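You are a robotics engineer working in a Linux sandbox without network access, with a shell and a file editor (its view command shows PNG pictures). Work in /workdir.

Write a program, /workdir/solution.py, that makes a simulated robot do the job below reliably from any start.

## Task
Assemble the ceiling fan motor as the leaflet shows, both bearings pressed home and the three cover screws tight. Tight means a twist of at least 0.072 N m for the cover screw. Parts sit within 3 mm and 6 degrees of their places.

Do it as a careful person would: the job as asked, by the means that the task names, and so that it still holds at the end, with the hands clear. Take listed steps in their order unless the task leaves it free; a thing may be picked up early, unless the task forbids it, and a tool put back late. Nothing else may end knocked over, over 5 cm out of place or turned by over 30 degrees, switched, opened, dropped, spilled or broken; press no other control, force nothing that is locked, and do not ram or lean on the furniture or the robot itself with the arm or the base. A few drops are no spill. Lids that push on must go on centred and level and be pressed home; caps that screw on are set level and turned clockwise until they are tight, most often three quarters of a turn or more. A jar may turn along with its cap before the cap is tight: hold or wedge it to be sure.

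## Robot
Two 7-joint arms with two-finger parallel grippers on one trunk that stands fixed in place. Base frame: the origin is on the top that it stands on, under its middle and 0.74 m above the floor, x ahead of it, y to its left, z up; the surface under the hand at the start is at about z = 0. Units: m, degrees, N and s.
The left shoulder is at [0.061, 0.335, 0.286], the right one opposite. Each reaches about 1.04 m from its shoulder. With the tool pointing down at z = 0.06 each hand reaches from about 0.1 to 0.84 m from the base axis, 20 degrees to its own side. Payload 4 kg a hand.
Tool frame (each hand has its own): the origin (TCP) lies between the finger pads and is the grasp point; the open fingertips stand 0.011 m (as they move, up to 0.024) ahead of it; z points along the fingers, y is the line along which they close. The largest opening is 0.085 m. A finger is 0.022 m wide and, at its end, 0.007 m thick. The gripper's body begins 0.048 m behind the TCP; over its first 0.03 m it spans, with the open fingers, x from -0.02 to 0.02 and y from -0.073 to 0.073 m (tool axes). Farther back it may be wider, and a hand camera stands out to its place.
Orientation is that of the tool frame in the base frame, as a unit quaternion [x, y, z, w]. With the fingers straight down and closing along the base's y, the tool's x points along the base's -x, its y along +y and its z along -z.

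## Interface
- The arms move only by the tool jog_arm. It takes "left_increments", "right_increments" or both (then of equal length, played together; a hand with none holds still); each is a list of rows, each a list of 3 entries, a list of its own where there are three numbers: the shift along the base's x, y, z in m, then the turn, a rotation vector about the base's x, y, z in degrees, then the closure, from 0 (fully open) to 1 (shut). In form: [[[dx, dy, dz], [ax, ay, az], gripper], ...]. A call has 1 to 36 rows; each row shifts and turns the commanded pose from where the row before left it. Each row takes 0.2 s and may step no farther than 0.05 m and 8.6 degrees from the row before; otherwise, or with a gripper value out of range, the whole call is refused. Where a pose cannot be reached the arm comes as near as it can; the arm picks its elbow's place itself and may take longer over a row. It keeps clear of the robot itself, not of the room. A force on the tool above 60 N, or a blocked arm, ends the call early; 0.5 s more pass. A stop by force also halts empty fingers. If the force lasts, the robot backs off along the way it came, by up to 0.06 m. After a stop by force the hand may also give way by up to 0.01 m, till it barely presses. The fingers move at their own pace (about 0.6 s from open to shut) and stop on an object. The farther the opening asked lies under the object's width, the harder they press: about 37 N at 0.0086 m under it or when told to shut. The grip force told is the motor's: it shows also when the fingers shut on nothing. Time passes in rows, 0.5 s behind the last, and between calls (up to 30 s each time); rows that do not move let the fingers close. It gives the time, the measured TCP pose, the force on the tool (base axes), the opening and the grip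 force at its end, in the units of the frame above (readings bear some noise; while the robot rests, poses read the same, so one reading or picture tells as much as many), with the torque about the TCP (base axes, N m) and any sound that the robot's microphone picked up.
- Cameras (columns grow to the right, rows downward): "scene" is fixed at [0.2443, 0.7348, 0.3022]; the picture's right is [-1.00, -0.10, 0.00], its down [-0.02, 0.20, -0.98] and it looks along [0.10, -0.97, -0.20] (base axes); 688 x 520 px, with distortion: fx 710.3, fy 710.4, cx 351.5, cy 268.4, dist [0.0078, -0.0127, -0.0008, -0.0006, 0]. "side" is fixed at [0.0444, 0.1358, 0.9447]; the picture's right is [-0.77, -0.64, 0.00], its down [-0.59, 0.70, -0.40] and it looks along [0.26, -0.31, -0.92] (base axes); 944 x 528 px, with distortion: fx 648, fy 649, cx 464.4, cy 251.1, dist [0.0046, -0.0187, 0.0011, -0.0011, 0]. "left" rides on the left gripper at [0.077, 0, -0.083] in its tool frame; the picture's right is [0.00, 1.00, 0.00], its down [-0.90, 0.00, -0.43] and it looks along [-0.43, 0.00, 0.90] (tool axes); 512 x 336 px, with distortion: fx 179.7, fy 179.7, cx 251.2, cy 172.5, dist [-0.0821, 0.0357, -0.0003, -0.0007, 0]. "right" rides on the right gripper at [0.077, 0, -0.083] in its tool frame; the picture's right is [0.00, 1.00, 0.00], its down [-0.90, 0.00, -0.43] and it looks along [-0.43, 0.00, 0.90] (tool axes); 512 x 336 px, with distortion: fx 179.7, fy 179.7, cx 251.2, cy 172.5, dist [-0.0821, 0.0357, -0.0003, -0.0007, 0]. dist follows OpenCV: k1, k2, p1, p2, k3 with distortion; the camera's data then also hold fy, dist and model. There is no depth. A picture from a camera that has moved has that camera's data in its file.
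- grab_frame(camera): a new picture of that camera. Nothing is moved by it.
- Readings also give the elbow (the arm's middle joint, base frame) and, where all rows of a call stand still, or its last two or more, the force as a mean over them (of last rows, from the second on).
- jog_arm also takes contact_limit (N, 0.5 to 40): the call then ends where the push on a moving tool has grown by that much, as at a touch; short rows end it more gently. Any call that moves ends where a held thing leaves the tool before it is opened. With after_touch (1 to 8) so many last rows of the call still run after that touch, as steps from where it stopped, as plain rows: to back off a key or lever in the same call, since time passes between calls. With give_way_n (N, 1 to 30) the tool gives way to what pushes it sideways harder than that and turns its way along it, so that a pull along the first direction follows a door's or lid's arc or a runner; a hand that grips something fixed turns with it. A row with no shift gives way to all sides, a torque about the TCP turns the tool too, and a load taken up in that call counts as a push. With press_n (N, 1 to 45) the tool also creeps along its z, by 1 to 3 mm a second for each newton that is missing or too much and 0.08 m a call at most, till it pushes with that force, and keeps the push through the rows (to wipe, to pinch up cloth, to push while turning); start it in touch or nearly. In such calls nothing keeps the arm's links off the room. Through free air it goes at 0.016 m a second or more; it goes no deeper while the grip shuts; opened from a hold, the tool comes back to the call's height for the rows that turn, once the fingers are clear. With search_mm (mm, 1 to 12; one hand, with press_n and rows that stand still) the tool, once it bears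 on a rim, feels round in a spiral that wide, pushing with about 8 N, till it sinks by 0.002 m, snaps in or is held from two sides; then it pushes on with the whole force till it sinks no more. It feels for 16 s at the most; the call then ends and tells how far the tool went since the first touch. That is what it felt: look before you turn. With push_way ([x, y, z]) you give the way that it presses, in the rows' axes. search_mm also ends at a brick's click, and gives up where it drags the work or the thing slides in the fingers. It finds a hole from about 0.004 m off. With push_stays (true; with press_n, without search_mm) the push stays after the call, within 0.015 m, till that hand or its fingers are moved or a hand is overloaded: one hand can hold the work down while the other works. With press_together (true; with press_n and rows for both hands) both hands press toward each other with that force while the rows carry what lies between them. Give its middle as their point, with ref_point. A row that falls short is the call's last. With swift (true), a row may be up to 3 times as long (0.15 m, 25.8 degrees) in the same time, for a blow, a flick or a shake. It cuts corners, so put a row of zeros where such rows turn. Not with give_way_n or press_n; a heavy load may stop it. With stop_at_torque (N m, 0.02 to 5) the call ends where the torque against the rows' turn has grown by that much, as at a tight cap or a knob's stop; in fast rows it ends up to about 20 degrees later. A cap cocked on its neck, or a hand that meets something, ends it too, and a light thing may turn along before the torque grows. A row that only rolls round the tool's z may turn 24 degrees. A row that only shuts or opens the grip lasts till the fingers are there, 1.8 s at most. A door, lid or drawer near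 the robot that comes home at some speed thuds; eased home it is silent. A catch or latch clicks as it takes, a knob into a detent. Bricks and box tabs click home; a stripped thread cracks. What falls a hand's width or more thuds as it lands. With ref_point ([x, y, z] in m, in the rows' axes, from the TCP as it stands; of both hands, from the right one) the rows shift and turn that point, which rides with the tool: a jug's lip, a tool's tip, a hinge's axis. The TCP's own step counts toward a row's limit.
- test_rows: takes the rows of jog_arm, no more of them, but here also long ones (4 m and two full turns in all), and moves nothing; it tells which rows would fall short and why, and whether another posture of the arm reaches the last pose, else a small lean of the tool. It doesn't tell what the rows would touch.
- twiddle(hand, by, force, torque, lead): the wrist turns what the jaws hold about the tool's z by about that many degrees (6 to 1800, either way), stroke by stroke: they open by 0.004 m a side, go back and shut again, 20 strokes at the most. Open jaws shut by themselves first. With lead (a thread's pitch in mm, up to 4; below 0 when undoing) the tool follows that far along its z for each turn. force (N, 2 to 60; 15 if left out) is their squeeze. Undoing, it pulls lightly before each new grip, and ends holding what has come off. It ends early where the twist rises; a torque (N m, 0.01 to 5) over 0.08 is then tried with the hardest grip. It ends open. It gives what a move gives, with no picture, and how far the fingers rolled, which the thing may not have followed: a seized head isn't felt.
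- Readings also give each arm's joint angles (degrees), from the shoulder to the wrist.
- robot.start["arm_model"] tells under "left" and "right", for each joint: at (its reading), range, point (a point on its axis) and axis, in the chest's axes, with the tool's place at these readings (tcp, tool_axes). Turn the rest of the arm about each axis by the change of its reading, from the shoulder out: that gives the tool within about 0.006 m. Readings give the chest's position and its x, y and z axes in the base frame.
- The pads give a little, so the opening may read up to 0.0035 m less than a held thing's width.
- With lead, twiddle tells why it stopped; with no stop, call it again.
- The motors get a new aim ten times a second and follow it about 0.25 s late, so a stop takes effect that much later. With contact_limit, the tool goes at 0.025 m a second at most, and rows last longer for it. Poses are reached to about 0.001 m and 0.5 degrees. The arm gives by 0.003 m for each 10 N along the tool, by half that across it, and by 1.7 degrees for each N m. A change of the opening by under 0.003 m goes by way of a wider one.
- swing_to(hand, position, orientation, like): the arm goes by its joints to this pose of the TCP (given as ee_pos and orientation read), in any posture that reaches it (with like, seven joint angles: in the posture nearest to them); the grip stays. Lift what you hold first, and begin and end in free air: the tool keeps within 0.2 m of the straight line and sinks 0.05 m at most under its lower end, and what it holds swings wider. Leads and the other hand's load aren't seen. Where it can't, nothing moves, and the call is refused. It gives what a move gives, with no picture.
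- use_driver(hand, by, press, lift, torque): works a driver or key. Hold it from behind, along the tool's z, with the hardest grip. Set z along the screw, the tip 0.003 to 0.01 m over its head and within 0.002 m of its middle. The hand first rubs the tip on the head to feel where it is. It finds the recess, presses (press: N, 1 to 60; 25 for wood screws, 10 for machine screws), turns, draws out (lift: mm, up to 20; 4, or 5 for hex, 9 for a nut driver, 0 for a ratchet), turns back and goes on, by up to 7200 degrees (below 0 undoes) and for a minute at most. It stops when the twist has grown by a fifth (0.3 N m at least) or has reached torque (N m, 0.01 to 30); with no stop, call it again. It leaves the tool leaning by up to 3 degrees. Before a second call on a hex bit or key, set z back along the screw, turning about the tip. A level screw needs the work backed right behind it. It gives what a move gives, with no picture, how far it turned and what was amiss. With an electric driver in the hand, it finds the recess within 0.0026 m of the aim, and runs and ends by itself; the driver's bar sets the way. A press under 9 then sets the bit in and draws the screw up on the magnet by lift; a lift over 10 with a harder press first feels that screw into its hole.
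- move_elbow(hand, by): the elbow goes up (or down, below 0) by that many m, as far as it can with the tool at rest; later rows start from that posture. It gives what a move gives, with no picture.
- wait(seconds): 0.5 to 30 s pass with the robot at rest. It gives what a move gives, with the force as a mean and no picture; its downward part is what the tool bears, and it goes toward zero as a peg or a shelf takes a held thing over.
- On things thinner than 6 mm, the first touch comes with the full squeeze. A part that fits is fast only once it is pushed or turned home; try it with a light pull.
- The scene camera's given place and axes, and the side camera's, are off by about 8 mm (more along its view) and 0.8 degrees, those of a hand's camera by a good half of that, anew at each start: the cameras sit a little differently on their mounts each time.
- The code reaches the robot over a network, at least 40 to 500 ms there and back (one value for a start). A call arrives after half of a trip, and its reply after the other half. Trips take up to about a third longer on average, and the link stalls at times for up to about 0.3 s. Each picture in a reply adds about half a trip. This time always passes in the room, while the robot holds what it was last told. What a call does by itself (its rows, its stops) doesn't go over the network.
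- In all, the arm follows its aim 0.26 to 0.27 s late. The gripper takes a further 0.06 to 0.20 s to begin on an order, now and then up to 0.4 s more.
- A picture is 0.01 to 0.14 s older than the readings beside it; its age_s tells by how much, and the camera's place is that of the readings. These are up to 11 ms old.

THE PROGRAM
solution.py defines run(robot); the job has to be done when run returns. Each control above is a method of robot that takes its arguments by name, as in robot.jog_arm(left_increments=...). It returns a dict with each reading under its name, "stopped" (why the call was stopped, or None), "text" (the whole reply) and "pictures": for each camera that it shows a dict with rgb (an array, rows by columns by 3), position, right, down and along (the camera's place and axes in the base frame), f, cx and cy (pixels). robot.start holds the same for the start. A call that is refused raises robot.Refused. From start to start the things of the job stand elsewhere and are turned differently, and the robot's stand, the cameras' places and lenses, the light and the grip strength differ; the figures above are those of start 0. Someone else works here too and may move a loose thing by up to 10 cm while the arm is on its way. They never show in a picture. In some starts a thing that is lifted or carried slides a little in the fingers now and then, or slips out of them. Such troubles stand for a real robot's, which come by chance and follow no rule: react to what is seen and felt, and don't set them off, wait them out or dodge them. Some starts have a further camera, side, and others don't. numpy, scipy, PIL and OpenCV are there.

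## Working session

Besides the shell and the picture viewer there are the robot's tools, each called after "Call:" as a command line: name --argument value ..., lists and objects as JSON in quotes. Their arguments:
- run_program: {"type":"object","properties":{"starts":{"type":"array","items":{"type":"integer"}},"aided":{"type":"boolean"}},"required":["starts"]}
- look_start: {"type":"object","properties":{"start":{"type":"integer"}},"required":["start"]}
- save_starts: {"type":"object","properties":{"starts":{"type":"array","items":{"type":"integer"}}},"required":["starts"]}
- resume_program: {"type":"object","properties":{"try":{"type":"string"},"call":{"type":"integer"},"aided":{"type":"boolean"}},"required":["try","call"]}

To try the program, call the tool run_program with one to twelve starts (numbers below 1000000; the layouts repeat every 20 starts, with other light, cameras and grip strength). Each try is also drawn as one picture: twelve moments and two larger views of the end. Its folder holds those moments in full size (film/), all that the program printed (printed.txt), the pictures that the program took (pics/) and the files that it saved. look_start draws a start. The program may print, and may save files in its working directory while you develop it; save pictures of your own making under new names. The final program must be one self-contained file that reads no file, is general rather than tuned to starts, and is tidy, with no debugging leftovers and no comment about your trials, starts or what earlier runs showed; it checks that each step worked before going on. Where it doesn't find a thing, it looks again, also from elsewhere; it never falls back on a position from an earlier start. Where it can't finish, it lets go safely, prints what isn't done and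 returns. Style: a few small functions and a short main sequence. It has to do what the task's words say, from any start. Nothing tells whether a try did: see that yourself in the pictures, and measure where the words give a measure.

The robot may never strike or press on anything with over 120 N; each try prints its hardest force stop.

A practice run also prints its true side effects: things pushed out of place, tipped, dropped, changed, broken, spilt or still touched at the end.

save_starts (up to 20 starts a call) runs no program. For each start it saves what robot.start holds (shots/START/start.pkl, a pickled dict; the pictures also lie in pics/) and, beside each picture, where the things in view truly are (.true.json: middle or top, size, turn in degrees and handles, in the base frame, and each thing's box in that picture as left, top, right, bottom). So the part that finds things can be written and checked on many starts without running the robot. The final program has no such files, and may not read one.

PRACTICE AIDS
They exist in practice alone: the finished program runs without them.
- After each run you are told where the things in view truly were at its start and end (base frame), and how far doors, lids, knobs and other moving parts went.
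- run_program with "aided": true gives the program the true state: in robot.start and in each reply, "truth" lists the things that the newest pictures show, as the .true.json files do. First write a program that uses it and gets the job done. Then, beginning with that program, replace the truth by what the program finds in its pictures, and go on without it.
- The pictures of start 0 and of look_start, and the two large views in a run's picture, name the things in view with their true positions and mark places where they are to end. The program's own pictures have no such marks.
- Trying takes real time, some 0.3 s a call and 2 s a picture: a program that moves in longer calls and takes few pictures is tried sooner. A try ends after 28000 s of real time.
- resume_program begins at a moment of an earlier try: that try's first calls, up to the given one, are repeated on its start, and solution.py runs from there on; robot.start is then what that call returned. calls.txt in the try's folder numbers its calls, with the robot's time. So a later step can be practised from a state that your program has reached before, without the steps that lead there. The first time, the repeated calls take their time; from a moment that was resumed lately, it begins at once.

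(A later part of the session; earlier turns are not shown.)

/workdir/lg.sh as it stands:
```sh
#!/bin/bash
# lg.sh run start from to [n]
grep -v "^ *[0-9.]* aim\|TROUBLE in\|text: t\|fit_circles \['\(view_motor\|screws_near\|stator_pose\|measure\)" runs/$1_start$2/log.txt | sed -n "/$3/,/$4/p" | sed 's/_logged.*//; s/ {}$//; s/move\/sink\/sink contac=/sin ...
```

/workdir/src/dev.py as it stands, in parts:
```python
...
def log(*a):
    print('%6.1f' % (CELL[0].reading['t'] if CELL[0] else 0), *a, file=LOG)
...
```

Call:
run_program --starts '[144,147,227,211,228,205,217,234,215,200,219,230]'

```text
start 144: the program ran to its end; ended at 1441 s after 919 calls; force stops 0; side effects: none; picture: runs/042_start144/film.png
truly, at the start (base frame, m): rotor ring middle [0.263, -0.294, 0.009], turned -158.0 degrees; wound stator middle [0.473, -0.374, 0.056], turned -107.0 degrees; upper motor cover middle [0.369, 0.144, 0.021], turned -82.0 degrees; grey dust seal middle [0.102, -0.246, 0.005], turned 139.0 degrees; small black bearing middle [0.159, 0.043, 0.005], turned -87.0 degrees; large red bearing middle [0.229, -0.145, 0.006], turned -35.0 degrees; cover screw middle [0.505, -0.035, 0.041], turned -90.0 degrees; cover screw middle [0.505, -0.065, 0.041], turned -90.0 degrees; cover screw middle [0.505, -0.095, 0.041], turned -90.0 degrees; yellow screwdriver middle [0.505, -0.128, 0.083], turned -90.0 degrees; stator block middle [0.45, -0.29, 0.008], turned -90.0 degrees; lower motor cover middle [0.36, -0.08, 0.018], turned -90.0 degrees; ceiling fan motor leaflet middle [0.633, -0.068, 0.133], turned -90.0 degrees; yellow sleeve middle [0.32, 0.31, 0.03], turned -90.0 degrees; black sleeve middle [0.32, 0.35, 0.03], turned -90.0 degrees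; red sleeve middle [0.32, 0.39, 0.03], turned -90.0 degrees
truly, at the end (base frame, m): rotor ring middle [0.359, -0.081, 0.036], turned -159.0 degrees; wound stator middle [0.36, -0.081, 0.066], turned -8.0 degrees; upper motor cover middle [0.359, -0.081, 0.057], turned -92.0 degrees; grey dust seal middle [0.36, -0.08, 0.083], turned 123.0 degrees; small black bearing middle [0.359, -0.081, 0.013], turned -104.0 degrees; large red bearing middle [0.36, -0.081, 0.06], turned -22.0 degrees; cover screw middle [0.285, -0.079, 0.038], turned 157.0 degrees; cover screw middle [0.394, -0.146, 0.038], turned 99.0 degrees; cover screw middle [0.398, -0.018, 0.038], turned -154.0 degrees; yellow screwdriver middle [0.508, -0.129, 0.082], turned -75.0 degrees; lower motor cover middle [0.359, -0.081, 0.018], turned -92.0 degrees; ceiling fan motor leaflet middle [0.633, -0.068, 0.133], turned -90.0 degrees; stator block middle [0.45, -0.29, 0.008], turned -90.0 degrees; large stator middle [0.36, 0.57, 0.061], turned -90.0 degrees
The motor is assembled.
t 1441.2 real 2514

start 147: the program ran to its end; ended at 1629 s after 1060 calls; force stops 0; side effects: none; picture: runs/042_start147/film.png
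truly, at the start (base frame, m): rotor ring middle [0.172, -0.599, 0.009], turned -20.0 degrees; wound stator middle [0.437, -0.606, 0.061], turned -104.0 degrees; upper motor cover middle [0.363, -0.123, 0.021], turned -84.0 degrees; grey dust seal middle [0.178, -0.37, 0.005], turned -19.0 degrees; small black bearing middle [0.191, -0.255, 0.005], turned 157.0 degrees; large red bearing middle [0.181, -0.124, 0.006], turned 11.0 degrees; cover screw middle [0.505, -0.335, 0.041], turned -90.0 degrees; cover screw middle [0.505, -0.365, 0.041], turned -90.0 degrees; cover screw middle [0.505, -0.395, 0.041], turned -90.0 degrees; yellow screwdriver middle [0.505, -0.428, 0.083], turned -90.0 degrees; stator block middle [0.437, -0.606, 0.008], turned -104.0 degrees; lower motor cover middle [0.36, -0.38, 0.018], turned -90.0 degrees; shielded bearing middle [0.44, 0.1, 0.005], turned -90.0 degrees; yellow sleeve middle [0.32, 0.01, 0.03], turned -90.0 degrees; black sleeve middle [0.32, 0.05, 0.03], turned -90.0 degrees; ceiling fan motor leaflet middle [0.637, -0.38, 0.133], turned -90.0 degrees
truly, at the end (base frame, m): rotor ring middle [0.359, -0.379, 0.036], turned 40.0 degrees; wound stator middle [0.359, -0.379, 0.066], turned -90.0 degrees; upper motor cover middle [0.359, -0.379, 0.057], turned -92.0 degrees; grey dust seal middle [0.359, -0.379, 0.083], turned 51.0 degrees; small black bearing middle [0.359, -0.379, 0.013], turned -174.0 degrees; large red bearing middle [0.359, -0.379, 0.06], turned -35.0 degrees; cover screw middle [0.285, -0.378, 0.038], turned 154.0 degrees; cover screw middle [0.394, -0.444, 0.038], turned 90.0 degrees; cover screw middle [0.397, -0.316, 0.038], turned -144.0 degrees; yellow screwdriver middle [0.502, -0.429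, 0.082], turned -75.0 degrees; lower motor cover middle [0.359, -0.379, 0.018], turned -91.0 degrees; ceiling fan motor leaflet middle [0.637, -0.38, 0.133], turned -90.0 degrees; stator block middle [0.435, -0.606, 0.008], turned -104.0 degrees
[tighten screw 2] Trouble: the screwdriver has slid in the fingers
The motor is assembled.
t 1629.3 real 2802

start 227: the program ran to its end; ended at 1532 s after 999 calls; force stops 0; side effects: none; picture: runs/042_start227/film.png
truly, at the start (base frame, m): rotor ring middle [0.172, -0.599, 0.009], turned -20.0 degrees; wound stator middle [0.437, -0.606, 0.061], turned -104.0 degrees; upper motor cover middle [0.363, -0.123, 0.021], turned -84.0 degrees; grey dust seal middle [0.178, -0.37, 0.005], turned -19.0 degrees; small black bearing middle [0.191, -0.255, 0.005], turned 157.0 degrees; large red bearing middle [0.181, -0.124, 0.006], turned 11.0 degrees; cover screw middle [0.505, -0.335, 0.041], turned -90.0 degrees; cover screw middle [0.505, -0.365, 0.041], turned -90.0 degrees; cover screw middle [0.505, -0.395, 0.041], turned -90.0 degrees; yellow screwdriver middle [0.505, -0.428, 0.083], turned -90.0 degrees; stator block middle [0.437, -0.606, 0.008], turned -104.0 degrees; yellow sleeve middle [0.32, 0.01, 0.03], turned -90.0 degrees; shielded bearing middle [0.44, 0.1, 0.005], turned -90.0 degrees; black sleeve middle [0.32, 0.05, 0.03], turned -90.0 degrees; lower motor cover middle [0.36, -0.38, 0.018], turned -90.0 degrees; ceiling fan motor leaflet middle [0.637, -0.38, 0.133], turned -90.0 degrees
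truly, at the end (base frame, m): rotor ring middle [0.36, -0.379, 0.036], turned 40.0 degrees; wound stator middle [0.36, -0.379, 0.066], turned -92.0 degrees; upper motor cover middle [0.36, -0.379, 0.057], turned -90.0 degrees; grey dust seal middle [0.36, -0.378, 0.083], turned 55.0 degrees; small black bearing middle [0.36, -0.379, 0.013], turned -173.0 degrees; large red bearing middle [0.36, -0.379, 0.06], turned -33.0 degrees; cover screw middle [0.286, -0.378, 0.038], turned 164.0 degrees; cover screw middle [0.397, -0.443, 0.038], turned 100.0 degrees; cover screw middle [0.397, -0.315, 0.038], turned -151.0 degrees; yellow screwdriver middle [0.508, -0.427, 0.082], turned -75.0 degrees; lower motor cover middle [0.36, -0.379, 0.018], turned -90.0 degrees; ceiling fan motor leaflet middle [0.637, -0.38, 0.133], turned -90.0 degrees; stator block middle [0.436, -0.605, 0.008], turned -104.0 degrees
[tighten screw 3] Trouble: the screwdriver has slid in the fingers
The motor is assembled.
t 1532.4 real 2632

start 211: the program ran to its end; ended at 1674 s after 941 calls; force stops 0; side effects: none; picture: runs/042_start211/film.png
truly, at the start (base frame, m): rotor ring middle [0.292, -0.305, 0.009], turned 112.0 degrees; wound stator middle [0.456, -0.262, 0.061], turned -92.0 degrees; upper motor cover middle [0.412, 0.154, 0.021], turned -76.0 degrees; grey dust seal middle [0.113, -0.046, 0.005], turned 50.0 degrees; small black bearing middle [0.226, -0.124, 0.005], turned 115.0 degrees; large red bearing middle [0.222, 0.155, 0.006], turned 47.0 degrees; cover screw middle [0.505, -0.035, 0.041], turned -90.0 degrees; cover screw middle [0.505, -0.065, 0.041], turned -90.0 degrees; cover screw middle [0.505, -0.095, 0.041], turned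 -90.0 degrees; yellow screwdriver middle [0.505, -0.128, 0.083], turned -90.0 degrees; stator block middle [0.456, -0.262, 0.008], turned -92.0 degrees; lower motor cover middle [0.36, -0.08, 0.018], turned -90.0 degrees; ceiling fan motor leaflet middle [0.637, -0.08, 0.133], turned -90.0 degrees; yellow sleeve middle [0.32, 0.31, 0.03], turned -90.0 degrees; black sleeve middle [0.32, 0.35, 0.03], turned -90.0 degrees; red sleeve middle [0.32, 0.39, 0.03], turned -90.0 degrees
truly, at the end (base frame, m): rotor ring middle [0.359, -0.08, 0.036], turned 141.0 degrees; wound stator middle [0.359, -0.079, 0.066], turned -62.0 degrees; upper motor cover middle [0.359, -0.079, 0.057], turned -90.0 degrees; grey dust seal middle [0.36, -0.079, 0.083], turned 80.0 degrees; small black bearing middle [0.36, -0.08, 0.013], turned 145.0 degrees; large red bearing middle [0.359, -0.079, 0.06], turned 17.0 degrees; cover screw middle [0.286, -0.079, 0.038], turned 156.0 degrees; cover screw middle [0.396, -0.144, 0.038], turned 101.0 degrees; cover screw middle [0.397, -0.016, 0.038], turned -141.0 degrees; yellow screwdriver middle [0.504, -0.13, 0.083], turned -89.0 degrees; lower motor cover middle [0.36, -0.08, 0.018], turned -91.0 degrees; ceiling fan motor leaflet middle [0.637, -0.08, 0.133], turned -90.0 degrees; stator block middle [0.454, -0.261, 0.008], turned -92.0 degrees; large stator middle [0.36, 0.57, 0.061], turned -90.0 degrees
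The motor is assembled.
t 1673.5 real 2760

start 228: the program ran to its end; ended at 1742 s after 1102 calls; force stops 0; side effects: none; picture: runs/042_start228/film.png
truly, at the start (base frame, m): rotor ring middle [0.163, -0.57, 0.009], turned 28.0 degrees; wound stator middle [0.415, -0.609, 0.056], turned 65.0 degrees; upper motor cover middle [0.411, -0.178, 0.021], turned 81.0 degrees; grey dust seal middle [0.133, -0.398, 0.005], turned 57.0 degrees; small black bearing middle [0.251, -0.238, 0.005], turned -26.0 degrees; large red bearing middle [0.174, -0.312, 0.006], turned 140.0 degrees; cover screw middle [0.505, -0.335, 0.041], turned -90.0 degrees; cover screw middle [0.505, -0.365, 0.041], turned -90.0 degrees; cover screw middle [0.505, -0.395, 0.041], turned -90.0 degrees; yellow screwdriver middle [0.505, -0.428, 0.083], turned -90.0 degrees; yellow sleeve middle [0.32, 0.01, 0.03], turned -90.0 degrees; stator block middle [0.471, -0.532, 0.008], turned -107.0 degrees; black sleeve middle [0.32, 0.05, 0.03], turned -90.0 degrees; red sleeve middle [0.32, 0.09, 0.03], turned -90.0 degrees; sleeve rack middle [0.32, 0.07, 0.014], turned -90.0 degrees; blue sleeve middle [0.32, 0.13, 0.03], turned -90.0 degrees
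truly, at the end (base frame, m): rotor ring middle [0.359, -0.38, 0.036], turned 89.0 degrees; wound stator middle [0.359, -0.38, 0.066], turned 10.0 degrees; upper motor cover middle [0.359, -0.38, 0.057], turned 28.0 degrees; grey dust seal middle [0.36, -0.38, 0.083], turned 117.0 degrees; small black bearing middle [0.359, -0.38, 0.013], turned -43.0 degrees; large red bearing middle [0.359, -0.38, 0.06], turned 140.0 degrees; cover screw middle [0.285, -0.378, 0.038], turned 149.0 degrees; cover screw middle [0.394, -0.445, 0.038], turned 99.0 degrees; cover screw middle [0.398, -0.317, 0.038], turned -148.0 degrees; yellow screwdriver middle [0.502, -0.428, 0.082], turned -90.0 degrees; lower motor cover middle [0.359, -0.38, 0.018], turned -92.0 degrees; ceiling fan motor leaflet middle [0.637, -0.38, 0.133], turned -90.0 degrees; stator block middle [0.471, -0.532, 0.008], turned -107.0 degrees
[tighten screw 2] Trouble: the bit has slipped off the screw
The motor is assembled.
t 1741.5 real 2890

start 205: the program ran to its end; ended at 1590 s after 1007 calls; force stops 0; side effects: none; picture: runs/042_start205/film.png
truly, at the start (base frame, m): rotor ring middle [0.218, -0.261, 0.009], turned -85.0 degrees; wound stator middle [0.445, -0.372, 0.056], turned 68.0 degrees; upper motor cover middle [0.287, 0.138, 0.021], turned 106.0 degrees; grey dust seal middle [0.435, -0.21, 0.005], turned -154.0 degrees; small black bearing middle [0.125, -0.057, 0.005], turned 20.0 degrees; large red bearing middle [0.212, -0.011, 0.006], turned 86.0 degrees; cover screw middle [0.505, -0.035, 0.041], turned -90.0 degrees; cover screw middle [0.505, -0.065, 0.041], turned -90.0 degrees; cover screw middle [0.505, -0.095, 0.041], turned -90.0 degrees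; yellow screwdriver middle [0.505, -0.128, 0.083], turned -90.0 degrees; ceiling fan motor leaflet middle [0.637, -0.08, 0.133], turned -90.0 degrees; stator block middle [0.454, -0.292, 0.008], turned -94.0 degrees; lower motor cover middle [0.36, -0.08, 0.018], turned -90.0 degrees; yellow sleeve middle [0.32, 0.31, 0.03], turned -90.0 degrees
truly, at the end (base frame, m): rotor ring middle [0.36, -0.08, 0.036], turned -102.0 degrees; wound stator middle [0.359, -0.08, 0.066], turned 44.0 degrees; upper motor cover middle [0.359, -0.08, 0.057], turned 28.0 degrees; grey dust seal middle [0.36, -0.08, 0.083], turned -78.0 degrees; small black bearing middle [0.36, -0.08, 0.013], turned 49.0 degrees; large red bearing middle [0.359, -0.08, 0.06], turned 129.0 degrees; cover screw middle [0.286, -0.078, 0.038], turned 158.0 degrees; cover screw middle [0.395, -0.145, 0.038], turned 91.0 degrees; cover screw middle [0.398, -0.017, 0.038], turned -153.0 degrees; yellow screwdriver middle [0.504, -0.129, 0.083], turned -75.0 degrees; lower motor cover middle [0.36, -0.08, 0.018], turned -92.0 degrees; ceiling fan motor leaflet middle [0.637, -0.08, 0.133], turned -90.0 degrees; stator block middle [0.454, -0.292, 0.008], turned -94.0 degrees; large stator middle [0.36, 0.57, 0.061], turned -90.0 degrees
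[fit the upper cover] Trouble: the upper cover did not come up
The motor is assembled.
t 1589.9 real 2682

start 217: the program ran to its end; ended at 1597 s after 1007 calls; force stops 0; side effects: none; picture: runs/042_start217/film.png
truly, at the start (base frame, m): rotor ring middle [0.456, -0.559, 0.009], turned -146.0 degrees; wound stator middle [0.717, -0.463, 0.058], turned 25.0 degrees; upper motor cover middle [0.374, -0.116, 0.021], turned -48.0 degrees; grey dust seal middle [0.407, -0.397, 0.005], turned 32.0 degrees; small black bearing middle [0.291, -0.273, 0.005], turned -140.0 degrees; large red bearing middle [0.309, -0.37, 0.006], turned -138.0 degrees; cover screw middle [0.594, -0.162, 0.041], turned -45.0 degrees; cover screw middle [0.615, -0.184, 0.041], turned -45.0 degrees; cover screw middle [0.636, -0.205, 0.041], turned -45.0 degrees; yellow sleeve middle [0.219, -0.049, 0.03], turned -45.0 degrees; black sleeve middle [0.191, -0.021, 0.03], turned -45.0 degrees; red sleeve middle [0.163, 0.007, 0.03], turned -45.0 degrees; sleeve rack middle [0.177, -0.007, 0.014], turned -45.0 degrees; shielded bearing middle [0.24, 0.099, 0.005], turned -45.0 degrees; blue sleeve middle [0.134, 0.035, 0.03], turned -45.0 degrees; yellow screwdriver middle [0.66, -0.228, 0.083], turned -45.0 degrees
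truly, at the end (base frame, m): rotor ring middle [0.524, -0.296, 0.036], turned -116.0 degrees; wound stator middle [0.523, -0.296, 0.066], turned 39.0 degrees; upper motor cover middle [0.524, -0.296, 0.057], turned -46.0 degrees; grey dust seal middle [0.524, -0.296, 0.083], turned 3.0 degrees; small black bearing middle [0.523, -0.296, 0.013], turned -170.0 degrees; large red bearing middle [0.523, -0.296, 0.06], turned -124.0 degrees; cover screw middle [0.47, -0.348, 0.038], turned -165.0 degrees; cover screw middle [0.594, -0.316, 0.038], turned 144.0 degrees; cover screw middle [0.505, -0.225, 0.038], turned -90.0 degrees; yellow screwdriver middle [0.66, -0.229, 0.083], turned -60.0 degrees; lower motor cover middle [0.523, -0.296, 0.018], turned -46.0 degrees; ceiling fan motor leaflet middle [0.719, -0.101, 0.133], turned -45.0 degrees; stator leaflet middle [0.257, 0.356, 0.133], turned -45.0 degrees; stator block middle [0.737, -0.375, 0.008], turned -46.0 degrees; shielded bearing middle [0.24, 0.099, 0.005], turned -45.0 degrees
[fit the stator] Trouble: the stator has slid in the fingers
The motor is assembled.
t 1596.7 real 2816

start 234: the program ran to its end; ended at 1437 s after 952 calls; force stops 0; side effects: none; picture: runs/042_start234/film.png
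truly, at the start (base frame, m): rotor ring middle [0.508, -0.631, 0.009], turned 58.0 degrees; wound stator middle [0.813, -0.441, 0.056], turned 111.0 degrees; upper motor cover middle [0.393, -0.111, 0.021], turned -33.0 degrees; grey dust seal middle [0.555, -0.432, 0.005], turned 126.0 degrees; small black bearing middle [0.392, -0.402, 0.005], turned -70.0 degrees; large red bearing middle [0.201, -0.241, 0.006], turned 157.0 degrees; cover screw middle [0.594, -0.162, 0.041], turned -45.0 degrees; cover screw middle [0.615, -0.184, 0.041], turned -45.0 degrees; yellow screwdriver middle [0.66, -0.228, 0.083], turned -45.0 degrees; ceiling fan motor leaflet middle [0.719, -0.101, 0.133], turned -45.0 degrees; yellow sleeve middle [0.219, -0.049, 0.03], turned -45.0 degrees; black sleeve middle [0.191, -0.021, 0.03], turned -45.0 degrees; lower motor cover middle [0.523, -0.297, 0.018], turned -45.0 degrees; shielded bearing middle [0.24, 0.099, 0.005], turned -45.0 degrees; red sleeve middle [0.163, 0.007, 0.03], turned -45.0 degrees
truly, at the end (base frame, m): rotor ring middle [0.523, -0.298, 0.036], turned 103.0 degrees; wound stator middle [0.523, -0.298, 0.066], turned 127.0 degrees; upper motor cover middle [0.523, -0.298, 0.057], turned -45.0 degrees; grey dust seal middle [0.523, -0.297, 0.083], turned -160.0 degrees; small black bearing middle [0.523, -0.297, 0.013], turned -79.0 degrees; large red bearing middle [0.523, -0.298, 0.06], turned 129.0 degrees; cover screw middle [0.594, -0.317, 0.038], turned 152.0 degrees; yellow screwdriver middle [0.662, -0.227, 0.082], turned -59.0 degrees; lower motor cover middle [0.523, -0.297, 0.018], turned -45.0 degrees; ceiling fan motor leaflet middle [0.719, -0.101, 0.133], turned -45.0 degrees; stator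 leaflet middle [0.257, 0.356, 0.133], turned -45.0 degrees; stator block middle [0.735, -0.381, 0.008], turned -45.0 degrees; shielded bearing middle [0.24, 0.099, 0.005], turned -45.0 degrees
The motor is assembled.
t 1436.9 real 2624

start 215: the program ran to its end; ended at 1473 s after 947 calls; force stops 0; side effects: none; picture: runs/042_start215/film.png
truly, at the start (base frame, m): rotor ring middle [0.235, -0.284, 0.009], turned -172.0 degrees; wound stator middle [0.443, -0.253, 0.056], turned 64.0 degrees; upper motor cover middle [0.424, 0.14, 0.021], turned 80.0 degrees; grey dust seal middle [0.236, -0.144, 0.005], turned -82.0 degrees; small black bearing middle [0.16, -0.044, 0.005], turned -39.0 degrees; large red bearing middle [0.256, 0.087, 0.006], turned -117.0 degrees; cover screw middle [0.505, -0.035, 0.041], turned -90.0 degrees; cover screw middle [0.505, -0.065, 0.041], turned -90.0 degrees; cover screw middle [0.505, -0.095, 0.041], turned -90.0 degrees; yellow screwdriver middle [0.505, -0.128, 0.083], turned -90.0 degrees; stator block middle [0.467, -0.32, 0.008], turned -92.0 degrees; yellow sleeve middle [0.32, 0.31, 0.03], turned -90.0 degrees; lower motor cover middle [0.36, -0.08, 0.018], turned -90.0 degrees; ceiling fan motor leaflet middle [0.638, -0.086, 0.133], turned -92.0 degrees; black sleeve middle [0.32, 0.35, 0.03], turned -90.0 degrees; red sleeve middle [0.32, 0.39, 0.03], turned -90.0 degrees
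truly, at the end (base frame, m): rotor ring middle [0.36, -0.08, 0.036], turned -128.0 degrees; wound stator middle [0.361, -0.08, 0.066], turned -175.0 degrees; upper motor cover middle [0.36, -0.081, 0.057], turned 28.0 degrees; grey dust seal middle [0.36, -0.08, 0.083], turned -67.0 degrees; small black bearing middle [0.361, -0.08, 0.013], turned -25.0 degrees; large red bearing middle [0.361, -0.08, 0.06], turned -133.0 degrees; cover screw middle [0.287, -0.078, 0.038], turned 151.0 degrees; cover screw middle [0.395, -0.145, 0.038], turned 93.0 degrees; cover screw middle [0.4, -0.017, 0.038], turned -142.0 degrees; yellow screwdriver middle [0.504, -0.133, 0.082], turned -90.0 degrees; lower motor cover middle [0.361, -0.08, 0.018], turned -92.0 degrees; ceiling fan motor leaflet middle [0.638, -0.086, 0.133], turned -92.0 degrees; stator block middle [0.467, -0.32, 0.008], turned -92.0 degrees; large stator middle [0.36, 0.57, 0.061], turned -90.0 degrees
The motor is assembled.
t 1472.8 real 2466

start 200: the program ran to its end; ended at 1648 s after 1070 calls; force stops 0; side effects: none; picture: runs/042_start200/film.png
truly, at the start (base frame, m): rotor ring middle [0.251, -0.306, 0.009], turned 102.0 degrees; wound stator middle [0.43, -0.264, 0.061], turned -81.0 degrees; upper motor cover middle [0.415, 0.145, 0.021], turned -70.0 degrees; grey dust seal middle [0.231, -0.133, 0.005], turned 180.0 degrees; small black bearing middle [0.201, 0.006, 0.005], turned 68.0 degrees; large red bearing middle [0.187, 0.086, 0.006], turned 75.0 degrees; cover screw middle [0.505, -0.035, 0.041], turned -90.0 degrees; cover screw middle [0.505, -0.065, 0.041], turned -90.0 degrees; cover screw middle [0.505, -0.095, 0.041], turned -90.0 degrees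; yellow screwdriver middle [0.505, -0.128, 0.083], turned -90.0 degrees; ceiling fan motor leaflet middle [0.637, -0.08, 0.133], turned -90.0 degrees; lower motor cover middle [0.36, -0.08, 0.018], turned -90.0 degrees; yellow sleeve middle [0.32, 0.31, 0.03], turned -90.0 degrees; stator block middle [0.43, -0.264, 0.008], turned -81.0 degrees; black sleeve middle [0.32, 0.35, 0.03], turned -90.0 degrees; red sleeve middle [0.32, 0.39, 0.03], turned -90.0 degrees
truly, at the end (base frame, m): rotor ring middle [0.361, -0.08, 0.036], turned 72.0 degrees; wound stator middle [0.361, -0.081, 0.066], turned -52.0 degrees; upper motor cover middle [0.361, -0.08, 0.057], turned -91.0 degrees; grey dust seal middle [0.361, -0.081, 0.083], turned -166.0 degrees; small black bearing middle [0.361, -0.081, 0.013], turned 37.0 degrees; large red bearing middle [0.361, -0.081, 0.06], turned 45.0 degrees; cover screw middle [0.287, -0.08, 0.038], turned 154.0 degrees; cover screw middle [0.397, -0.145, 0.038], turned 97.0 degrees; cover screw middle [0.398, -0.017, 0.038], turned -142.0 degrees; yellow screwdriver middle [0.503, -0.13, 0.083], turned -75.0 degrees; lower motor cover middle [0.361, -0.081, 0.018], turned -91.0 degrees; ceiling fan motor leaflet middle [0.637, -0.08, 0.133], turned -90.0 degrees; stator block middle [0.429, -0.264, 0.008], turned -81.0 degrees; large stator middle [0.36, 0.57, 0.061], turned -90.0 degrees
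[fit the rotor ring] Trouble: the rotor ring did not come up
[tighten screw 3] Trouble: the screwdriver has slid in the fingers
The motor is assembled.
t 1647.8 real 2781

start 219: the program ran to its end; ended at 2215 s after 1184 calls; force stops 0; side effects: none; picture: runs/042_start219/film.png
truly, at the start (base frame, m): rotor ring middle [0.186, -0.22, 0.009], turned -89.0 degrees; wound stator middle [0.427, -0.358, 0.056], turned -18.0 degrees; upper motor cover middle [0.424, 0.181, 0.021], turned -90.0 degrees; grey dust seal middle [0.294, 0.043, 0.005], turned -101.0 degrees; small black bearing middle [0.237, -0.116, 0.005], turned 12.0 degrees; large red bearing middle [0.21, 0.115, 0.006], turned 38.0 degrees; cover screw middle [0.505, -0.035, 0.041], turned -90.0 degrees; cover screw middle [0.505, -0.065, 0.041], turned -90.0 degrees; cover screw middle [0.505, -0.095, 0.041], turned -90.0 degrees; yellow screwdriver middle [0.505, -0.128, 0.083], turned -90.0 degrees; stator block middle [0.475, -0.291, 0.008], turned -89.0 degrees; yellow sleeve middle [0.32, 0.31, 0.03], turned -90.0 degrees; lower motor cover middle [0.36, -0.08, 0.018], turned -90.0 degrees; black sleeve middle [0.32, 0.35, 0.03], turned -90.0 degrees; ceiling fan motor leaflet middle [0.637, -0.073, 0.133], turned -89.0 degrees; red sleeve middle [0.32, 0.39, 0.03], turned -90.0 degrees
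truly, at the end (base frame, m): rotor ring middle [0.359, -0.082, 0.036], turned -42.0 degrees; wound stator middle [0.36, -0.082, 0.066], turned -17.0 degrees; upper motor cover middle [0.36, -0.081, 0.057], turned -89.0 degrees; grey dust seal middle [0.359, -0.082, 0.083], turned -176.0 degrees; small black bearing middle [0.36, -0.081, 0.013], turned 28.0 degrees; large red bearing middle [0.36, -0.082, 0.06], turned 5.0 degrees; cover screw middle [0.286, -0.083, 0.038], turned 160.0 degrees; cover screw middle [0.398, -0.145, 0.038], turned 101.0 degrees; cover screw middle [0.395, -0.017, 0.038], turned -143.0 degrees; yellow screwdriver middle [0.504, -0.129, 0.083], turned -75.0 degrees; lower motor cover middle [0.36, -0.081, 0.018], turned -89.0 degrees; ceiling fan motor leaflet middle [0.637, -0.073, 0.133], turned -89.0 degrees; stator block middle [0.475, -0.291, 0.008], turned -89.0 degrees; large stator middle [0.36, 0.57, 0.061], turned -90.0 degrees
[press the black bearing home] Trouble: stopped in row 8 (right hand): the held thing left the tool; the commanded pose is now the measured one
[press the black bearing home] Trouble: the fingers missed the small black bearing
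[fit the rotor ring] Trouble: the rotor ring did not come up
[fit the upper cover] Trouble: stopped in row 15 (right hand): the held thing left the tool; the commanded pose is now the measured one
[fit the upper cover] Trouble: stopped in row 11 (right hand): the held thing left the tool; the commanded pose is now the measured one
[tighten screw 3] Trouble: the screwdriver has slid in the fingers
The motor is assembled.
t 2215.1 real 3306

start 230: the program ran to its end; ended at 2216 s after 1194 calls; force stops 0; side effects: none; picture: runs/042_start230/film.png
truly, at the start (base frame, m): rotor ring middle [0.269, -0.289, 0.009], turned -93.0 degrees; wound stator middle [0.444, -0.37, 0.056], turned -137.0 degrees; upper motor cover middle [0.431, 0.129, 0.021], turned 85.0 degrees; grey dust seal middle [0.149, -0.131, 0.005], turned 115.0 degrees; small black bearing middle [0.245, 0.244, 0.005], turned -71.0 degrees; large red bearing middle [0.262, 0.046, 0.006], turned 60.0 degrees; cover screw middle [0.505, -0.035, 0.041], turned -90.0 degrees; cover screw middle [0.505, -0.065, 0.041], turned -90.0 degrees; cover screw middle [0.505, -0.095, 0.041], turned -90.0 degrees; yellow screwdriver middle [0.505, -0.128, 0.083], turned -90.0 degrees; stator block middle [0.45, -0.29, 0.008], turned -90.0 degrees; yellow sleeve middle [0.32, 0.31, 0.03], turned -90.0 degrees; ceiling fan motor leaflet middle [0.638, -0.077, 0.133], turned -90.0 degrees; black sleeve middle [0.32, 0.35, 0.03], turned -90.0 degrees; red sleeve middle [0.32, 0.39, 0.03], turned -90.0 degrees; lower motor cover middle [0.36, -0.08, 0.018], turned -90.0 degrees
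truly, at the end (base frame, m): rotor ring middle [0.36, -0.079, 0.036], turned -94.0 degrees; wound stator middle [0.36, -0.079, 0.066], turned -6.0 degrees; upper motor cover middle [0.36, -0.079, 0.057], turned 29.0 degrees; grey dust seal middle [0.36, -0.079, 0.083], turned 100.0 degrees; small black bearing middle [0.36, -0.079, 0.013], turned -105.0 degrees; large red bearing middle [0.36, -0.079, 0.059], turned 11.0 degrees; cover screw middle [0.286, -0.078, 0.038], turned 152.0 degrees; cover screw middle [0.398, -0.016, 0.038], turned -163.0 degrees; yellow screwdriver middle [0.503, -0.129, 0.083], turned -75.0 degrees; lower motor cover middle [0.36, -0.079, 0.018], turned -91.0 degrees; ceiling fan motor leaflet middle [0.638, -0.077, 0.133], turned -90.0 degrees; stator block middle [0.45, -0.29, 0.008], turned -90.0 degrees; large stator middle [0.36, 0.57, 0.061], turned -90.0 degrees
[press the black bearing home] Trouble: stopped in row 13 (right hand): the held thing left the tool; the commanded pose is now the measured one
[press the red bearing home] Trouble: the large red bearing did not come up
[set screw 2] Trouble: the screw did not come up
The motor is assembled.
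t 2215.6 real 3275
```

View /workdir/runs/042_start230/film.png

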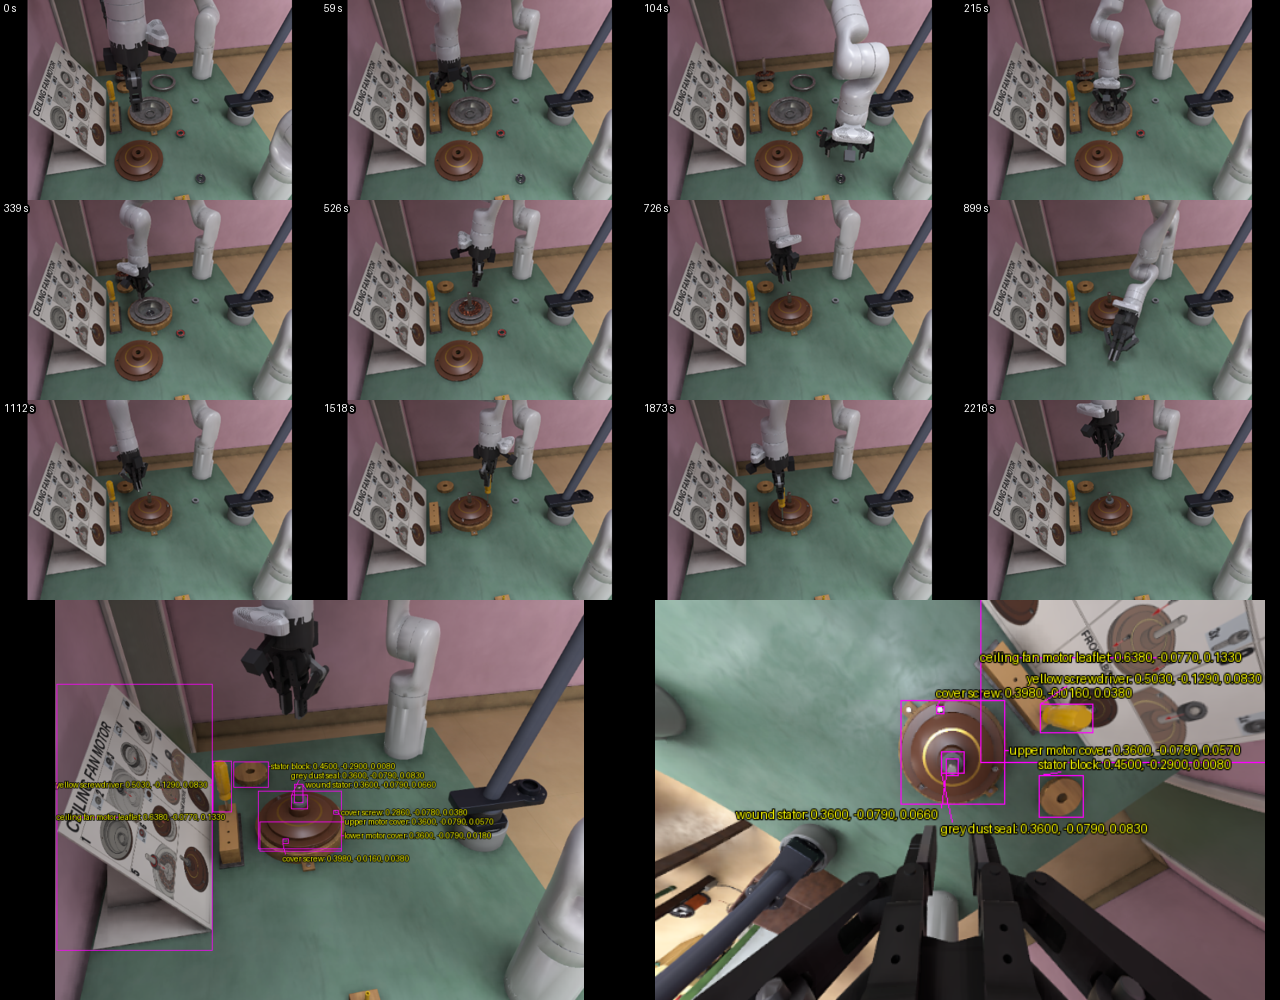

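```bash
cd /workdir && cp -r src old/src042 && for s in 144 147 227 211 228 205 217 234 215 200 219 230; do echo -n "$s: "; grep -E "^ *[0-9.]+ (snug|stroke)|===== press" runs/042_start$s/log.txt | awk '/stroke/{match($0,/z \[[^]]*\]/); z=substr($0,RSTART,RLENGTH); n=split(z,a," "); last=a[n]; if(last=="]") last=a[n-1]} /snug/{printf "%s z%s T%s | ", $3,last,$7} /=====/{printf "%s ", $9}'; echo; done; sed -n '/===== set screw 1/,/===== set screw 2/p' runs/042_start230/log.txt | grep -E "TROUBLE|find_stray |grab |recover_screw done|left the tool|check_screw " | cut -c1-170; grep -hE "head_near.*None" runs/042_start*/log.txt | wc -l; grep -h "^ *[0-9.]* spot_near" runs/042_start*/log.txt | awk '{print $4}' | sort -n | head -3
```

```text
144: snap snap True z44. T0.16] | True z44.4] T0.15] | True z44. T0.22] | 
147: snap snap True z45.4] T0.19] | True z44.2] T0.26] | True z44.7] T0.21] | 
227: snap snap True z43.9] T0.14] | True z44.2] T0.16] | True z44.3] T0.14] | 
211: snap snap True z44.2] T0.17] | True z44.2] T0.15] | True z44.3] T0.17] | 
228: snap snap True z44.2] T0.24] | True z44.2] T0.16] | True z44. T0.2] | 
205: snap snap True z44.1] T0.2] | True z44.5] T0.26] | True z44.4] T0.2] | 
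217: snap snap True z44.4] T0.18] | True z44.3] T0.17] | True z45.5] T0.15] | 
234: snap snap True z44.4] T0.17] | True z44.3] T0.18] | True z44. T0.14] | 
215: snap snap True z44.3] T0.2] | True z44.3] T0.16] | True z44.2] T0.13] | 
200: snap snap True z44.2] T0.21] | True z44.5] T0.2] | True z44.3] T0.16] | 
219: snap snap True z44.2] T0.17] | True z44.1] T0.18] | True z44.2] T0.17] | 
230: None snap True z44.3] T0.22] | True z44.2] T0.16] | True z44. T0.26] | 
 838.5 pinch_screw TROUBLE the screw did not come up w 0.0
 838.5 TROUBLE in set screw 2 : the screw did not come up
 866.1 find_stray [88, 42, 0] []
 892.7 grab w 0.0090 roll -7 tilt 0 
 934.6 grab w 0.0094 roll -4 tilt 0 
 978.0 grab w 0.0088 roll -56 tilt 0 
1017.5 grab w 0.0093 roll 0 tilt 60 
1060.3 recover_screw done
1134.6 check_screw  []
1
0.093
0.107
0.108
```

```bash
cd /workdir && python - <<'E'
import glob,re,collections,numpy as np
Q=collections.defaultdict(list)
for f in glob.glob('runs/042_start*/log.txt')+glob.glob('runs/039_start*/log.txt'):
    step=0
    for l in open(f):
        if '=====' in l: step+=1
        m=re.search(r"fit_circles \['(\w+)'\].* q ([\d.]+)",l)
        if m and m.group(1) in('pick','view_motor','view_shaft','look_in_hand'): Q[m.group(1),min(step,7)].append((float(m.group(2)),f[5:17]))
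for k in sorted(Q): print(k,sorted(Q[k])[:3],np.median([q for q,_ in Q[k]]))
E
./lg.sh 042 217 "===== fit the rotor" "set_down" 30 150 | tail -14; sed -n '/===== tighten screw 1/,/TROUBLE/p' runs/042_start228/log.txt | grep -E "^ *[0-9.]+ (stroke|snug|touch|find_recess|feel_tip|TROUBLE|head_near)" | cut -c1-150; grep -h "press excess" runs/042_start*/log.txt | awk '{print $4}' | sort -g | sed -n '1,3p;$p'
```

```text
('look_in_hand', 1) [(0.21, '042_start228'), (0.25, '039_start155'), (0.27, '039_start142')] 0.495
('look_in_hand', 2) [(0.21, '039_start147'), (0.22, '039_start141'), (0.33, '039_start141')] 0.64
('look_in_hand', 3) [(0.05, '042_start217'), (0.05, '042_start217'), (0.05, '042_start217')] 0.4
('look_in_hand', 4) [(0.29, '042_start217'), (0.3, '042_start217'), (0.39, '039_start143')] 0.81
('look_in_hand', 5) [(0.69, '042_start211'), (0.72, '042_start144'), (0.73, '042_start227')] 0.85
('look_in_hand', 7) [(0.29, '042_start144'), (0.35, '039_start159'), (0.43, '042_start144')] 0.58
('pick', 1) [(0.07, '039_start147'), (0.53, '039_start147'), (0.55, '042_start211')] 0.7
('pick', 2) [(0.61, '039_start147'), (0.61, '039_start158'), (0.63, '042_start217')] 0.73
('pick', 3) [(0.25, '042_start144'), (0.28, '042_start217'), (0.3, '039_start146')] 0.41000000000000003
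('pick', 4) [(0.44, '042_start217'), (0.68, '039_start143'), (0.85, '042_start227')] 0.97
('pick', 5) [(0.69, '039_start159'), (0.82, '042_start211'), (0.85, '042_start144')] 0.96
('pick', 7) [(0.51, '042_start144'), (0.56, '039_start141'), (0.59, '039_start143')] 0.66
('view_motor', 2) [(0.81, '042_start227'), (0.85, '039_start142'), (0.85, '039_start146')] 0.92
('view_motor', 3) [(0.89, '042_start227'), (0.95, '042_start211'), (0.95, '042_start215')] 0.98
('view_motor', 4) [(0.94, '042_start211'), (0.95, '039_start147'), (0.96, '042_start144')] 0.99
('view_motor', 5) [(0.6, '042_start144'), (0.6, '042_start227'), (0.64, '042_start228')] 0.97
('view_motor', 7) [(0.57, '042_start211'), (0.57, '042_start227'), (0.58, '042_start227')] 0.68
('view_shaft', 4) [(0.23, '042_start228'), (0.23, '042_start230'), (0.24, '042_start205')] 0.3
('view_shaft', 5) [(0.19, '042_start230'), (0.2, '042_start147'), (0.23, '042_start217')] 0.29
 280.6 pick TROUBLE the stator has slid in the fingers w 0.0001
 295.0 #222 p032_view_motor_fit_stator
 301.3 #226 p033_view_motor_fit_stator
 301.3 view_motor [ 0.5236 -0.2958  0.    ]  yaws []
 308.2 #230 p034_inspect_find_place
 314.9 #234 p035_inspect_find_place
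 319.6 #238 p036_inspect_find_place
 319.6 find stator [ 0.7175 -0.4634 -0.0008] 
 323.1 #242 p037_pick_place_fit_stator
 323.1 fit_circles ['pick'] shift [ 0.6 -0.   0. ] tilt 0.9 q 0.28
 336.5 close_on stator miss [-0.7 -0.1 -0.7] w 0.0147 grip 36.4
 339.8 #257 p038_look_in_hand_pick_place_fit_stator
 339.8 fit_circles ['look_in_hand'] shift [ 1.   0.1 -0.2] tilt 2.5 q 0.29
 339.8 fit_circles ['look_in_hand'] shift [1.7 0.2 0. ] tilt 2.3 q 0.30
 958.0 touch -0.1
 960.6 feel_tip held [  2.5  -0.6 129.5] w 0.0259 true mid []
 965.6 head_near ['find_recess'] [-2.5  2.7]
 965.6 find_recess [ 0.395  -0.442   0.0496] holes 179.4 []
 984.8 stroke z [52.  49.9 48.8 48.6] off [ 0.7 -1.5] rose 0 tip [  2.5  -0.6 129.5] j7 -143 
1002.0 stroke z [51.2 51. ] off [-0.4  0.3] rose 0 tip [  1.8  -0.1 129.5] j7 -2 
1008.2 touch 0.1
1021.7 stroke z [51.4 51. ] off [-0.4  0.9] rose 0 tip [  1.8  -0.1 129.6] j7 -2 
1040.6 stroke z [51.2 49.6 47.6 47.3] off [0.8 0.1] rose 0 tip [  1.8  -0.1 129.6] j7 -146 
1058.1 stroke z [48.8 43.2] off [ 0.6 -0.4] rose 0 tip [  0.9  -0.1 129.6] j7 -4 
1064.3 touch -0.4
1074.5 stroke z [48.1] off [0.5 0.2] rose 0 tip [  0.9  -0.1 129.2] j7 70 
1080.7 touch 0.3
1089.6 stroke z [47.4] off [ 0.7 -0. ] rose 0 tip [  0.9  -0.1 129.5] j7 70 
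1100.9 stroke z [44.7 43. ] off [ 0.8 -0.3] rose 0 tip [  0.9  -0.1 129.5] j7 -3 
1106.3 touch 0.0
1108.0 TROUBLE in tighten screw 2 : the bit has slipped off the screw
-0.0004
-0.0004
-0.0003
0.0003
```

```bash
cd /workdir && ./lg.sh 042 230 "===== find the parts" "===== press the black" 60 210; grep -n "heard" runs/042_start230/log.txt | cut -c1-220 | head; echo; ./lg.sh 042 200 "look_in_hand small" "===== press the black" 60 210; grep -h "===== press the" runs/03[1-9]*/log.txt runs/042*/log.txt | awk '{print $5,$8,$9}' | sort | uniq -c
```

```text
 112.7 ===== find the parts True None call 59 real 124
 118.2 #63 p016_inspect_find_place
 118.2 find small black bearing [0.2453 0.2436 0.    ] 
 122.2 #67 p017_pick_place_fit_black_bearing
 122.2 fit_circles ['pick'] shift [0.  0.1 0. ] tilt 0.0 q 0.81
 139.8 close_on small black bearing miss [-0.2  0.8  0.3] w 0.0319 grip 20.4
 143.7 #83 p018_look_in_hand_pick_place_fit_black_bearin
 143.7 fit_circles ['look_in_hand'] shift [-0.2  0.  -0.1] tilt 0.2 q 0.49
 143.7 look_in_hand small black bearing held [-0.8  0.2 28.6] [ 0.003 -0.    -1.   ] w 0.0319 
 143.7 pick small black bearing hand roll 3 tilt 0
 143.7 #85 travel/carry/place  [0.3342, 0.0973, 0.0999] F [2.4, 0.1, -0.7] T [0.1, 0.15, -0.02] w 0.0 row 13: the held thing left the tool
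 165.3 #94 p019_inspect_find_place
 170.3 #98 p020_places_to_try_find_place
 175.7 #102 p021_inspect_find_place
 175.7 find small black bearing [0.289  0.1024 0.    ] 
 180.9 #106 p022_pick_place_fit_black_bearing
 180.9 fit_circles ['pick'] shift [0.5 0.6 0. ] tilt 0.0 q 0.77
 198.4 close_on small black bearing miss [ 0.3 -0.4  0.4] w 0.0322 grip 20.0
 202.3 #122 p023_look_in_hand_pick_place_fit_black_bearin
 202.3 fit_circles ['look_in_hand'] shift [-0.3 -0.9 -0. ] tilt 0.3 q 0.54
 202.3 look_in_hand small black bearing held [-0.8 -0.  28.6] [ 0.005 -0.    -1.   ] w 0.0322 
 202.3 pick small black bearing hand roll -16 tilt 0
 208.7 #126 p024_look_in_hand_place_fit_black_bearing_log
 208.7 fit_circles ['look_in_hand'] shift [0.4 0.4 0.1] tilt 0.5 q 0.29
 208.7 look_in_hand small black bearing held [-0.2  0.2 28.5] [ 0.01   0.001 -1.   ] w 0.0322 
 221.4    sunk: foot [ 0.3595 -0.0795  0.009 ] F [1.9, -1.3, 1.9] T [-0.06, 0.02, 0.03]
 224.2 insert small black bearing
 235.6 #144 sink 3 [0.3594, -0.0798, 0.0423] F [0.5, -0.4, 0.0] T [0.01, -0.03, 0.01] w 0.0156 row 12: touch
 238.8 #145 rest/press/press_home press_=25 [0.3596, -0.0799, 0.0421] F [-2.4, -2.9, 24.6] T [-0.16, 0.16, -0.02] w 0.0162 
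 242.4 press excess -0.0001
 252.1 #155 sink 3 [0.3605, -0.0793, 0.0421] F [-1.1, 0.5, 0.5] T [-0.02, 0.01, 0.01] w 0.0159 row 10: touch
 255.1 #156 rest/press/press_home press_=40 [0.3612, -0.0792, 0.042] F [-5.6, -6.7, 39.0] T [-0.07, 0.41, 0.07] w 0.017 
 259.0 press excess -0.0002
 259.0 ===== press the black bearing home True None call 157 real 261
184: 612.5 #380 rest/press/press_home press_=10 [0.3597, -0.0779, 0.0891] F [-1.7, -1.0, 9.9] T [-0.06, 0.1, 0.03] w 0.0214  {'heard': 'snap'}

 112.8 look_in_hand small black bearing held [-0.8  0.3 28.3] [ 0.005  0.004 -1.   ] w 0.0312 
 112.8 pick small black bearing hand roll 7 tilt 0
 117.4 #85 p019_look_in_hand_place_fit_black_bearing_log
 117.4 fit_circles ['look_in_hand'] shift [-0.1  0.3 -0.1] tilt 0.3 q 0.36
 117.4 look_in_hand small black bearing held [-0.7  0.1 28.4] [ 0.01   0.006 -1.   ] w 0.0312 
 126.3 #92 sink 3.5 [0.3601, -0.0796, 0.0376] F [0.0, -0.3, 0.8] T [-0.03, -0.02, 0.02] w 0.0312 row 9: touch
 128.8    sunk: foot [ 0.36   -0.0791  0.0092] F [0.0, -0.3, 0.8] T [-0.03, -0.02, 0.02]
 131.0 insert small black bearing
 139.5 #104 sink 3 [0.3594, -0.0803, 0.0436] F [0.5, 0.9, -0.1] T [0.01, 0.02, 0.01] w 0.016 row 7: touch
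 141.6 #105 rest/press/press_home press_=25 [0.3598, -0.0796, 0.0422] F [-5.0, -3.0, 24.7] T [-0.07, 0.12, 0.01] w 0.016  {'heard': 'snap'}
 144.6 press excess -0.0000
 144.6 ===== press the black bearing home True snap call 106 real 176
      3 black True None
     68 black True snap
     71 red True snap
```

```bash
cd /workdir && sed -n '/ 208.7 look_in_hand/,/ 242.4/p' runs/042_start230/log.txt | cut -c1-260; sed -n '126,146p' runs/042_start230/calls.txt; for f in $(grep -l "black bearing home True None" runs/03[1-9]*/log.txt); do echo $f; tac $f | sed -n '/===== press the black/,/look_in_hand small/p' | tac | grep -v " aim " | cut -c1-200; done
```

```text
 208.7 look_in_hand small black bearing held [-0.2  0.2 28.5] [ 0.01   0.001 -1.   ] w 0.0322 
 218.7 aim miss [ 0.1 -0.   0.3]
 221.4    sunk: foot [ 0.3595 -0.0795  0.009 ] F [1.9, -1.3, 1.9] T [-0.06, 0.02, 0.03]
 224.2 insert small black bearing
 233.6 aim miss [-0.   0.1  1.1]
 235.6 #144 move/sink/sink contac=3 [0.3594, -0.0798, 0.0423] F [0.5, -0.4, 0.0] T [0.01, -0.03, 0.01] w 0.0156 row 12: touch {}
 238.8 #145 rest/press/press_home press_=25 [0.3596, -0.0799, 0.0421] F [-2.4, -2.9, 24.6] T [-0.16, 0.16, -0.02] w 0.0162  {}
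 242.4 press excess -0.0001
126 209.2 s grab_frame
127 210.5 s jog_arm
128 215.0 s jog_arm
129 216.5 s jog_arm
130 217.6 s jog_arm
131 218.7 s jog_arm
132 221.4 s jog_arm
133 223.0 s jog_arm
134 224.2 s jog_arm
135 225.8 s jog_arm
136 226.3 s test_rows
137 228.0 s jog_arm
138 229.1 s jog_arm
139 230.2 s jog_arm
140 231.3 s jog_arm
141 232.5 s jog_arm
142 233.6 s jog_arm
143 235.6 s jog_arm
144 238.8 s jog_arm
145 240.9 s jog_arm
146 242.4 s jog_arm
runs/033_start72/log.txt
 128.6 look_in_hand small black bearing held [-0.3  0.5 28.2] [ 0.002 -0.003 -1.   ] w 0.0317 err [ 0.4 -0.   0. ] tilt 0.1/0
 128.6 pick small black bearing hand roll 3 tilt 0
 128.6 #80 travel/carry/place  [0.3586, -0.0811, 0.1077] F [0.7, -0.1, -0.1] T [0.02, 0.01, 0.0] w 0.0002 row 15: the held thing left the tool {}
 141.4 #88 move/sink/sink contac=3 [0.3603, -0.0801, 0.0481] F [0.1, -0.3, 0.5] T [0.01, 0.02, 0.01] w 0.0156 row 2: touch {}
 142.6 #89 rest/press/press_home press_=25 [0.3604, -0.0784, 0.0403] F [-2.5, -0.7, 18.8] T [0.04, 0.06, 0.0] w 0.0183  {}
 144.5 #90 move/rise/press  [0.361, -0.0785, 0.0476] F [0.7, 1.0, 7.9] T [0.03, 0.06, 0.01] w 0.016 row 3: the held thing left the tool {}
 145.6 press excess -0.0019
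 153.8 #99 move/sink/sink contac=3 [0.3594, -0.0804, 0.0486] F [-0.7, -0.3, 1.0] T [0.0, -0.02, -0.03] w 0.0156 row 4: touch {}
 155.3 #100 rest/press/press_home press_=40 [0.3618, -0.0807, 0.0414] F [-1.7, -7.0, 37.8] T [-0.32, 0.02, -0.08] w 0.0176  {}
 157.2 #101 move/rise/press  [0.3603, -0.0806, 0.0422] F [-1.6, 0.6, 2.0] T [0.05, 0.02, 0.04] w 0.0156 row 3: the held thing left the tool {}
 158.3 press excess -0.0008
 158.3 ===== press the black bearing home True None call 101 real 194
runs/035_start103/log.txt
 147.7 look_in_hand small black bearing held [-0.3  0.4 27.9] [ 0.009  0.001 -1.   ] w 0.0321 
 156.3 #120 move/sink/sink contac=3.5 [0.5227, -0.2965, 0.0375] F [1.3, 0.1, 0.6] T [-0.03, 0.0, 0.02] w 0.0321 row 9: touch {}
 158.7    sunk: foot [ 0.5232 -0.2976  0.0096] F [1.3, 0.1, 0.6] T [-0.03, 0.0, 0.02]
 161.0 insert small black bearing
 167.7 #130 move/sink/sink contac=3 [0.5233, -0.2962, 0.0422] F [0.3, 0.0, 0.2] T [-0.02, -0.01, 0.03] w 0.0164 row 8: touch {}
 169.8 #131 rest/press/press_home press_=25 [0.5263, -0.2981, 0.0421] F [-4.1, -3.2, 25.8] T [0.04, 0.32, 0.01] w 0.0168  {}
 173.3 press excess -0.0001
 180.2 #141 move/sink/sink contac=3 [0.5241, -0.2972, 0.0422] F [0.0, -0.4, 1.1] T [0.04, 0.0, -0.02] w 0.0156 row 9: touch {}
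 182.5 #142 rest/press/press_home press_=40 [0.5247, -0.2975, 0.0421] F [-11.5, -1.8, 41.0] T [0.08, 0.43, 0.02] w 0.0173  {}
 184.2 #143 move/rise/press  [0.5244, -0.2976, 0.0424] F [-0.7, 0.2, 1.8] T [-0.02, -0.02, 0.01] w 0.0154 row 2: the held thing left the tool {}
 185.2 press excess -0.0001
 185.2 ===== press the black bearing home True None call 143 real 281
```

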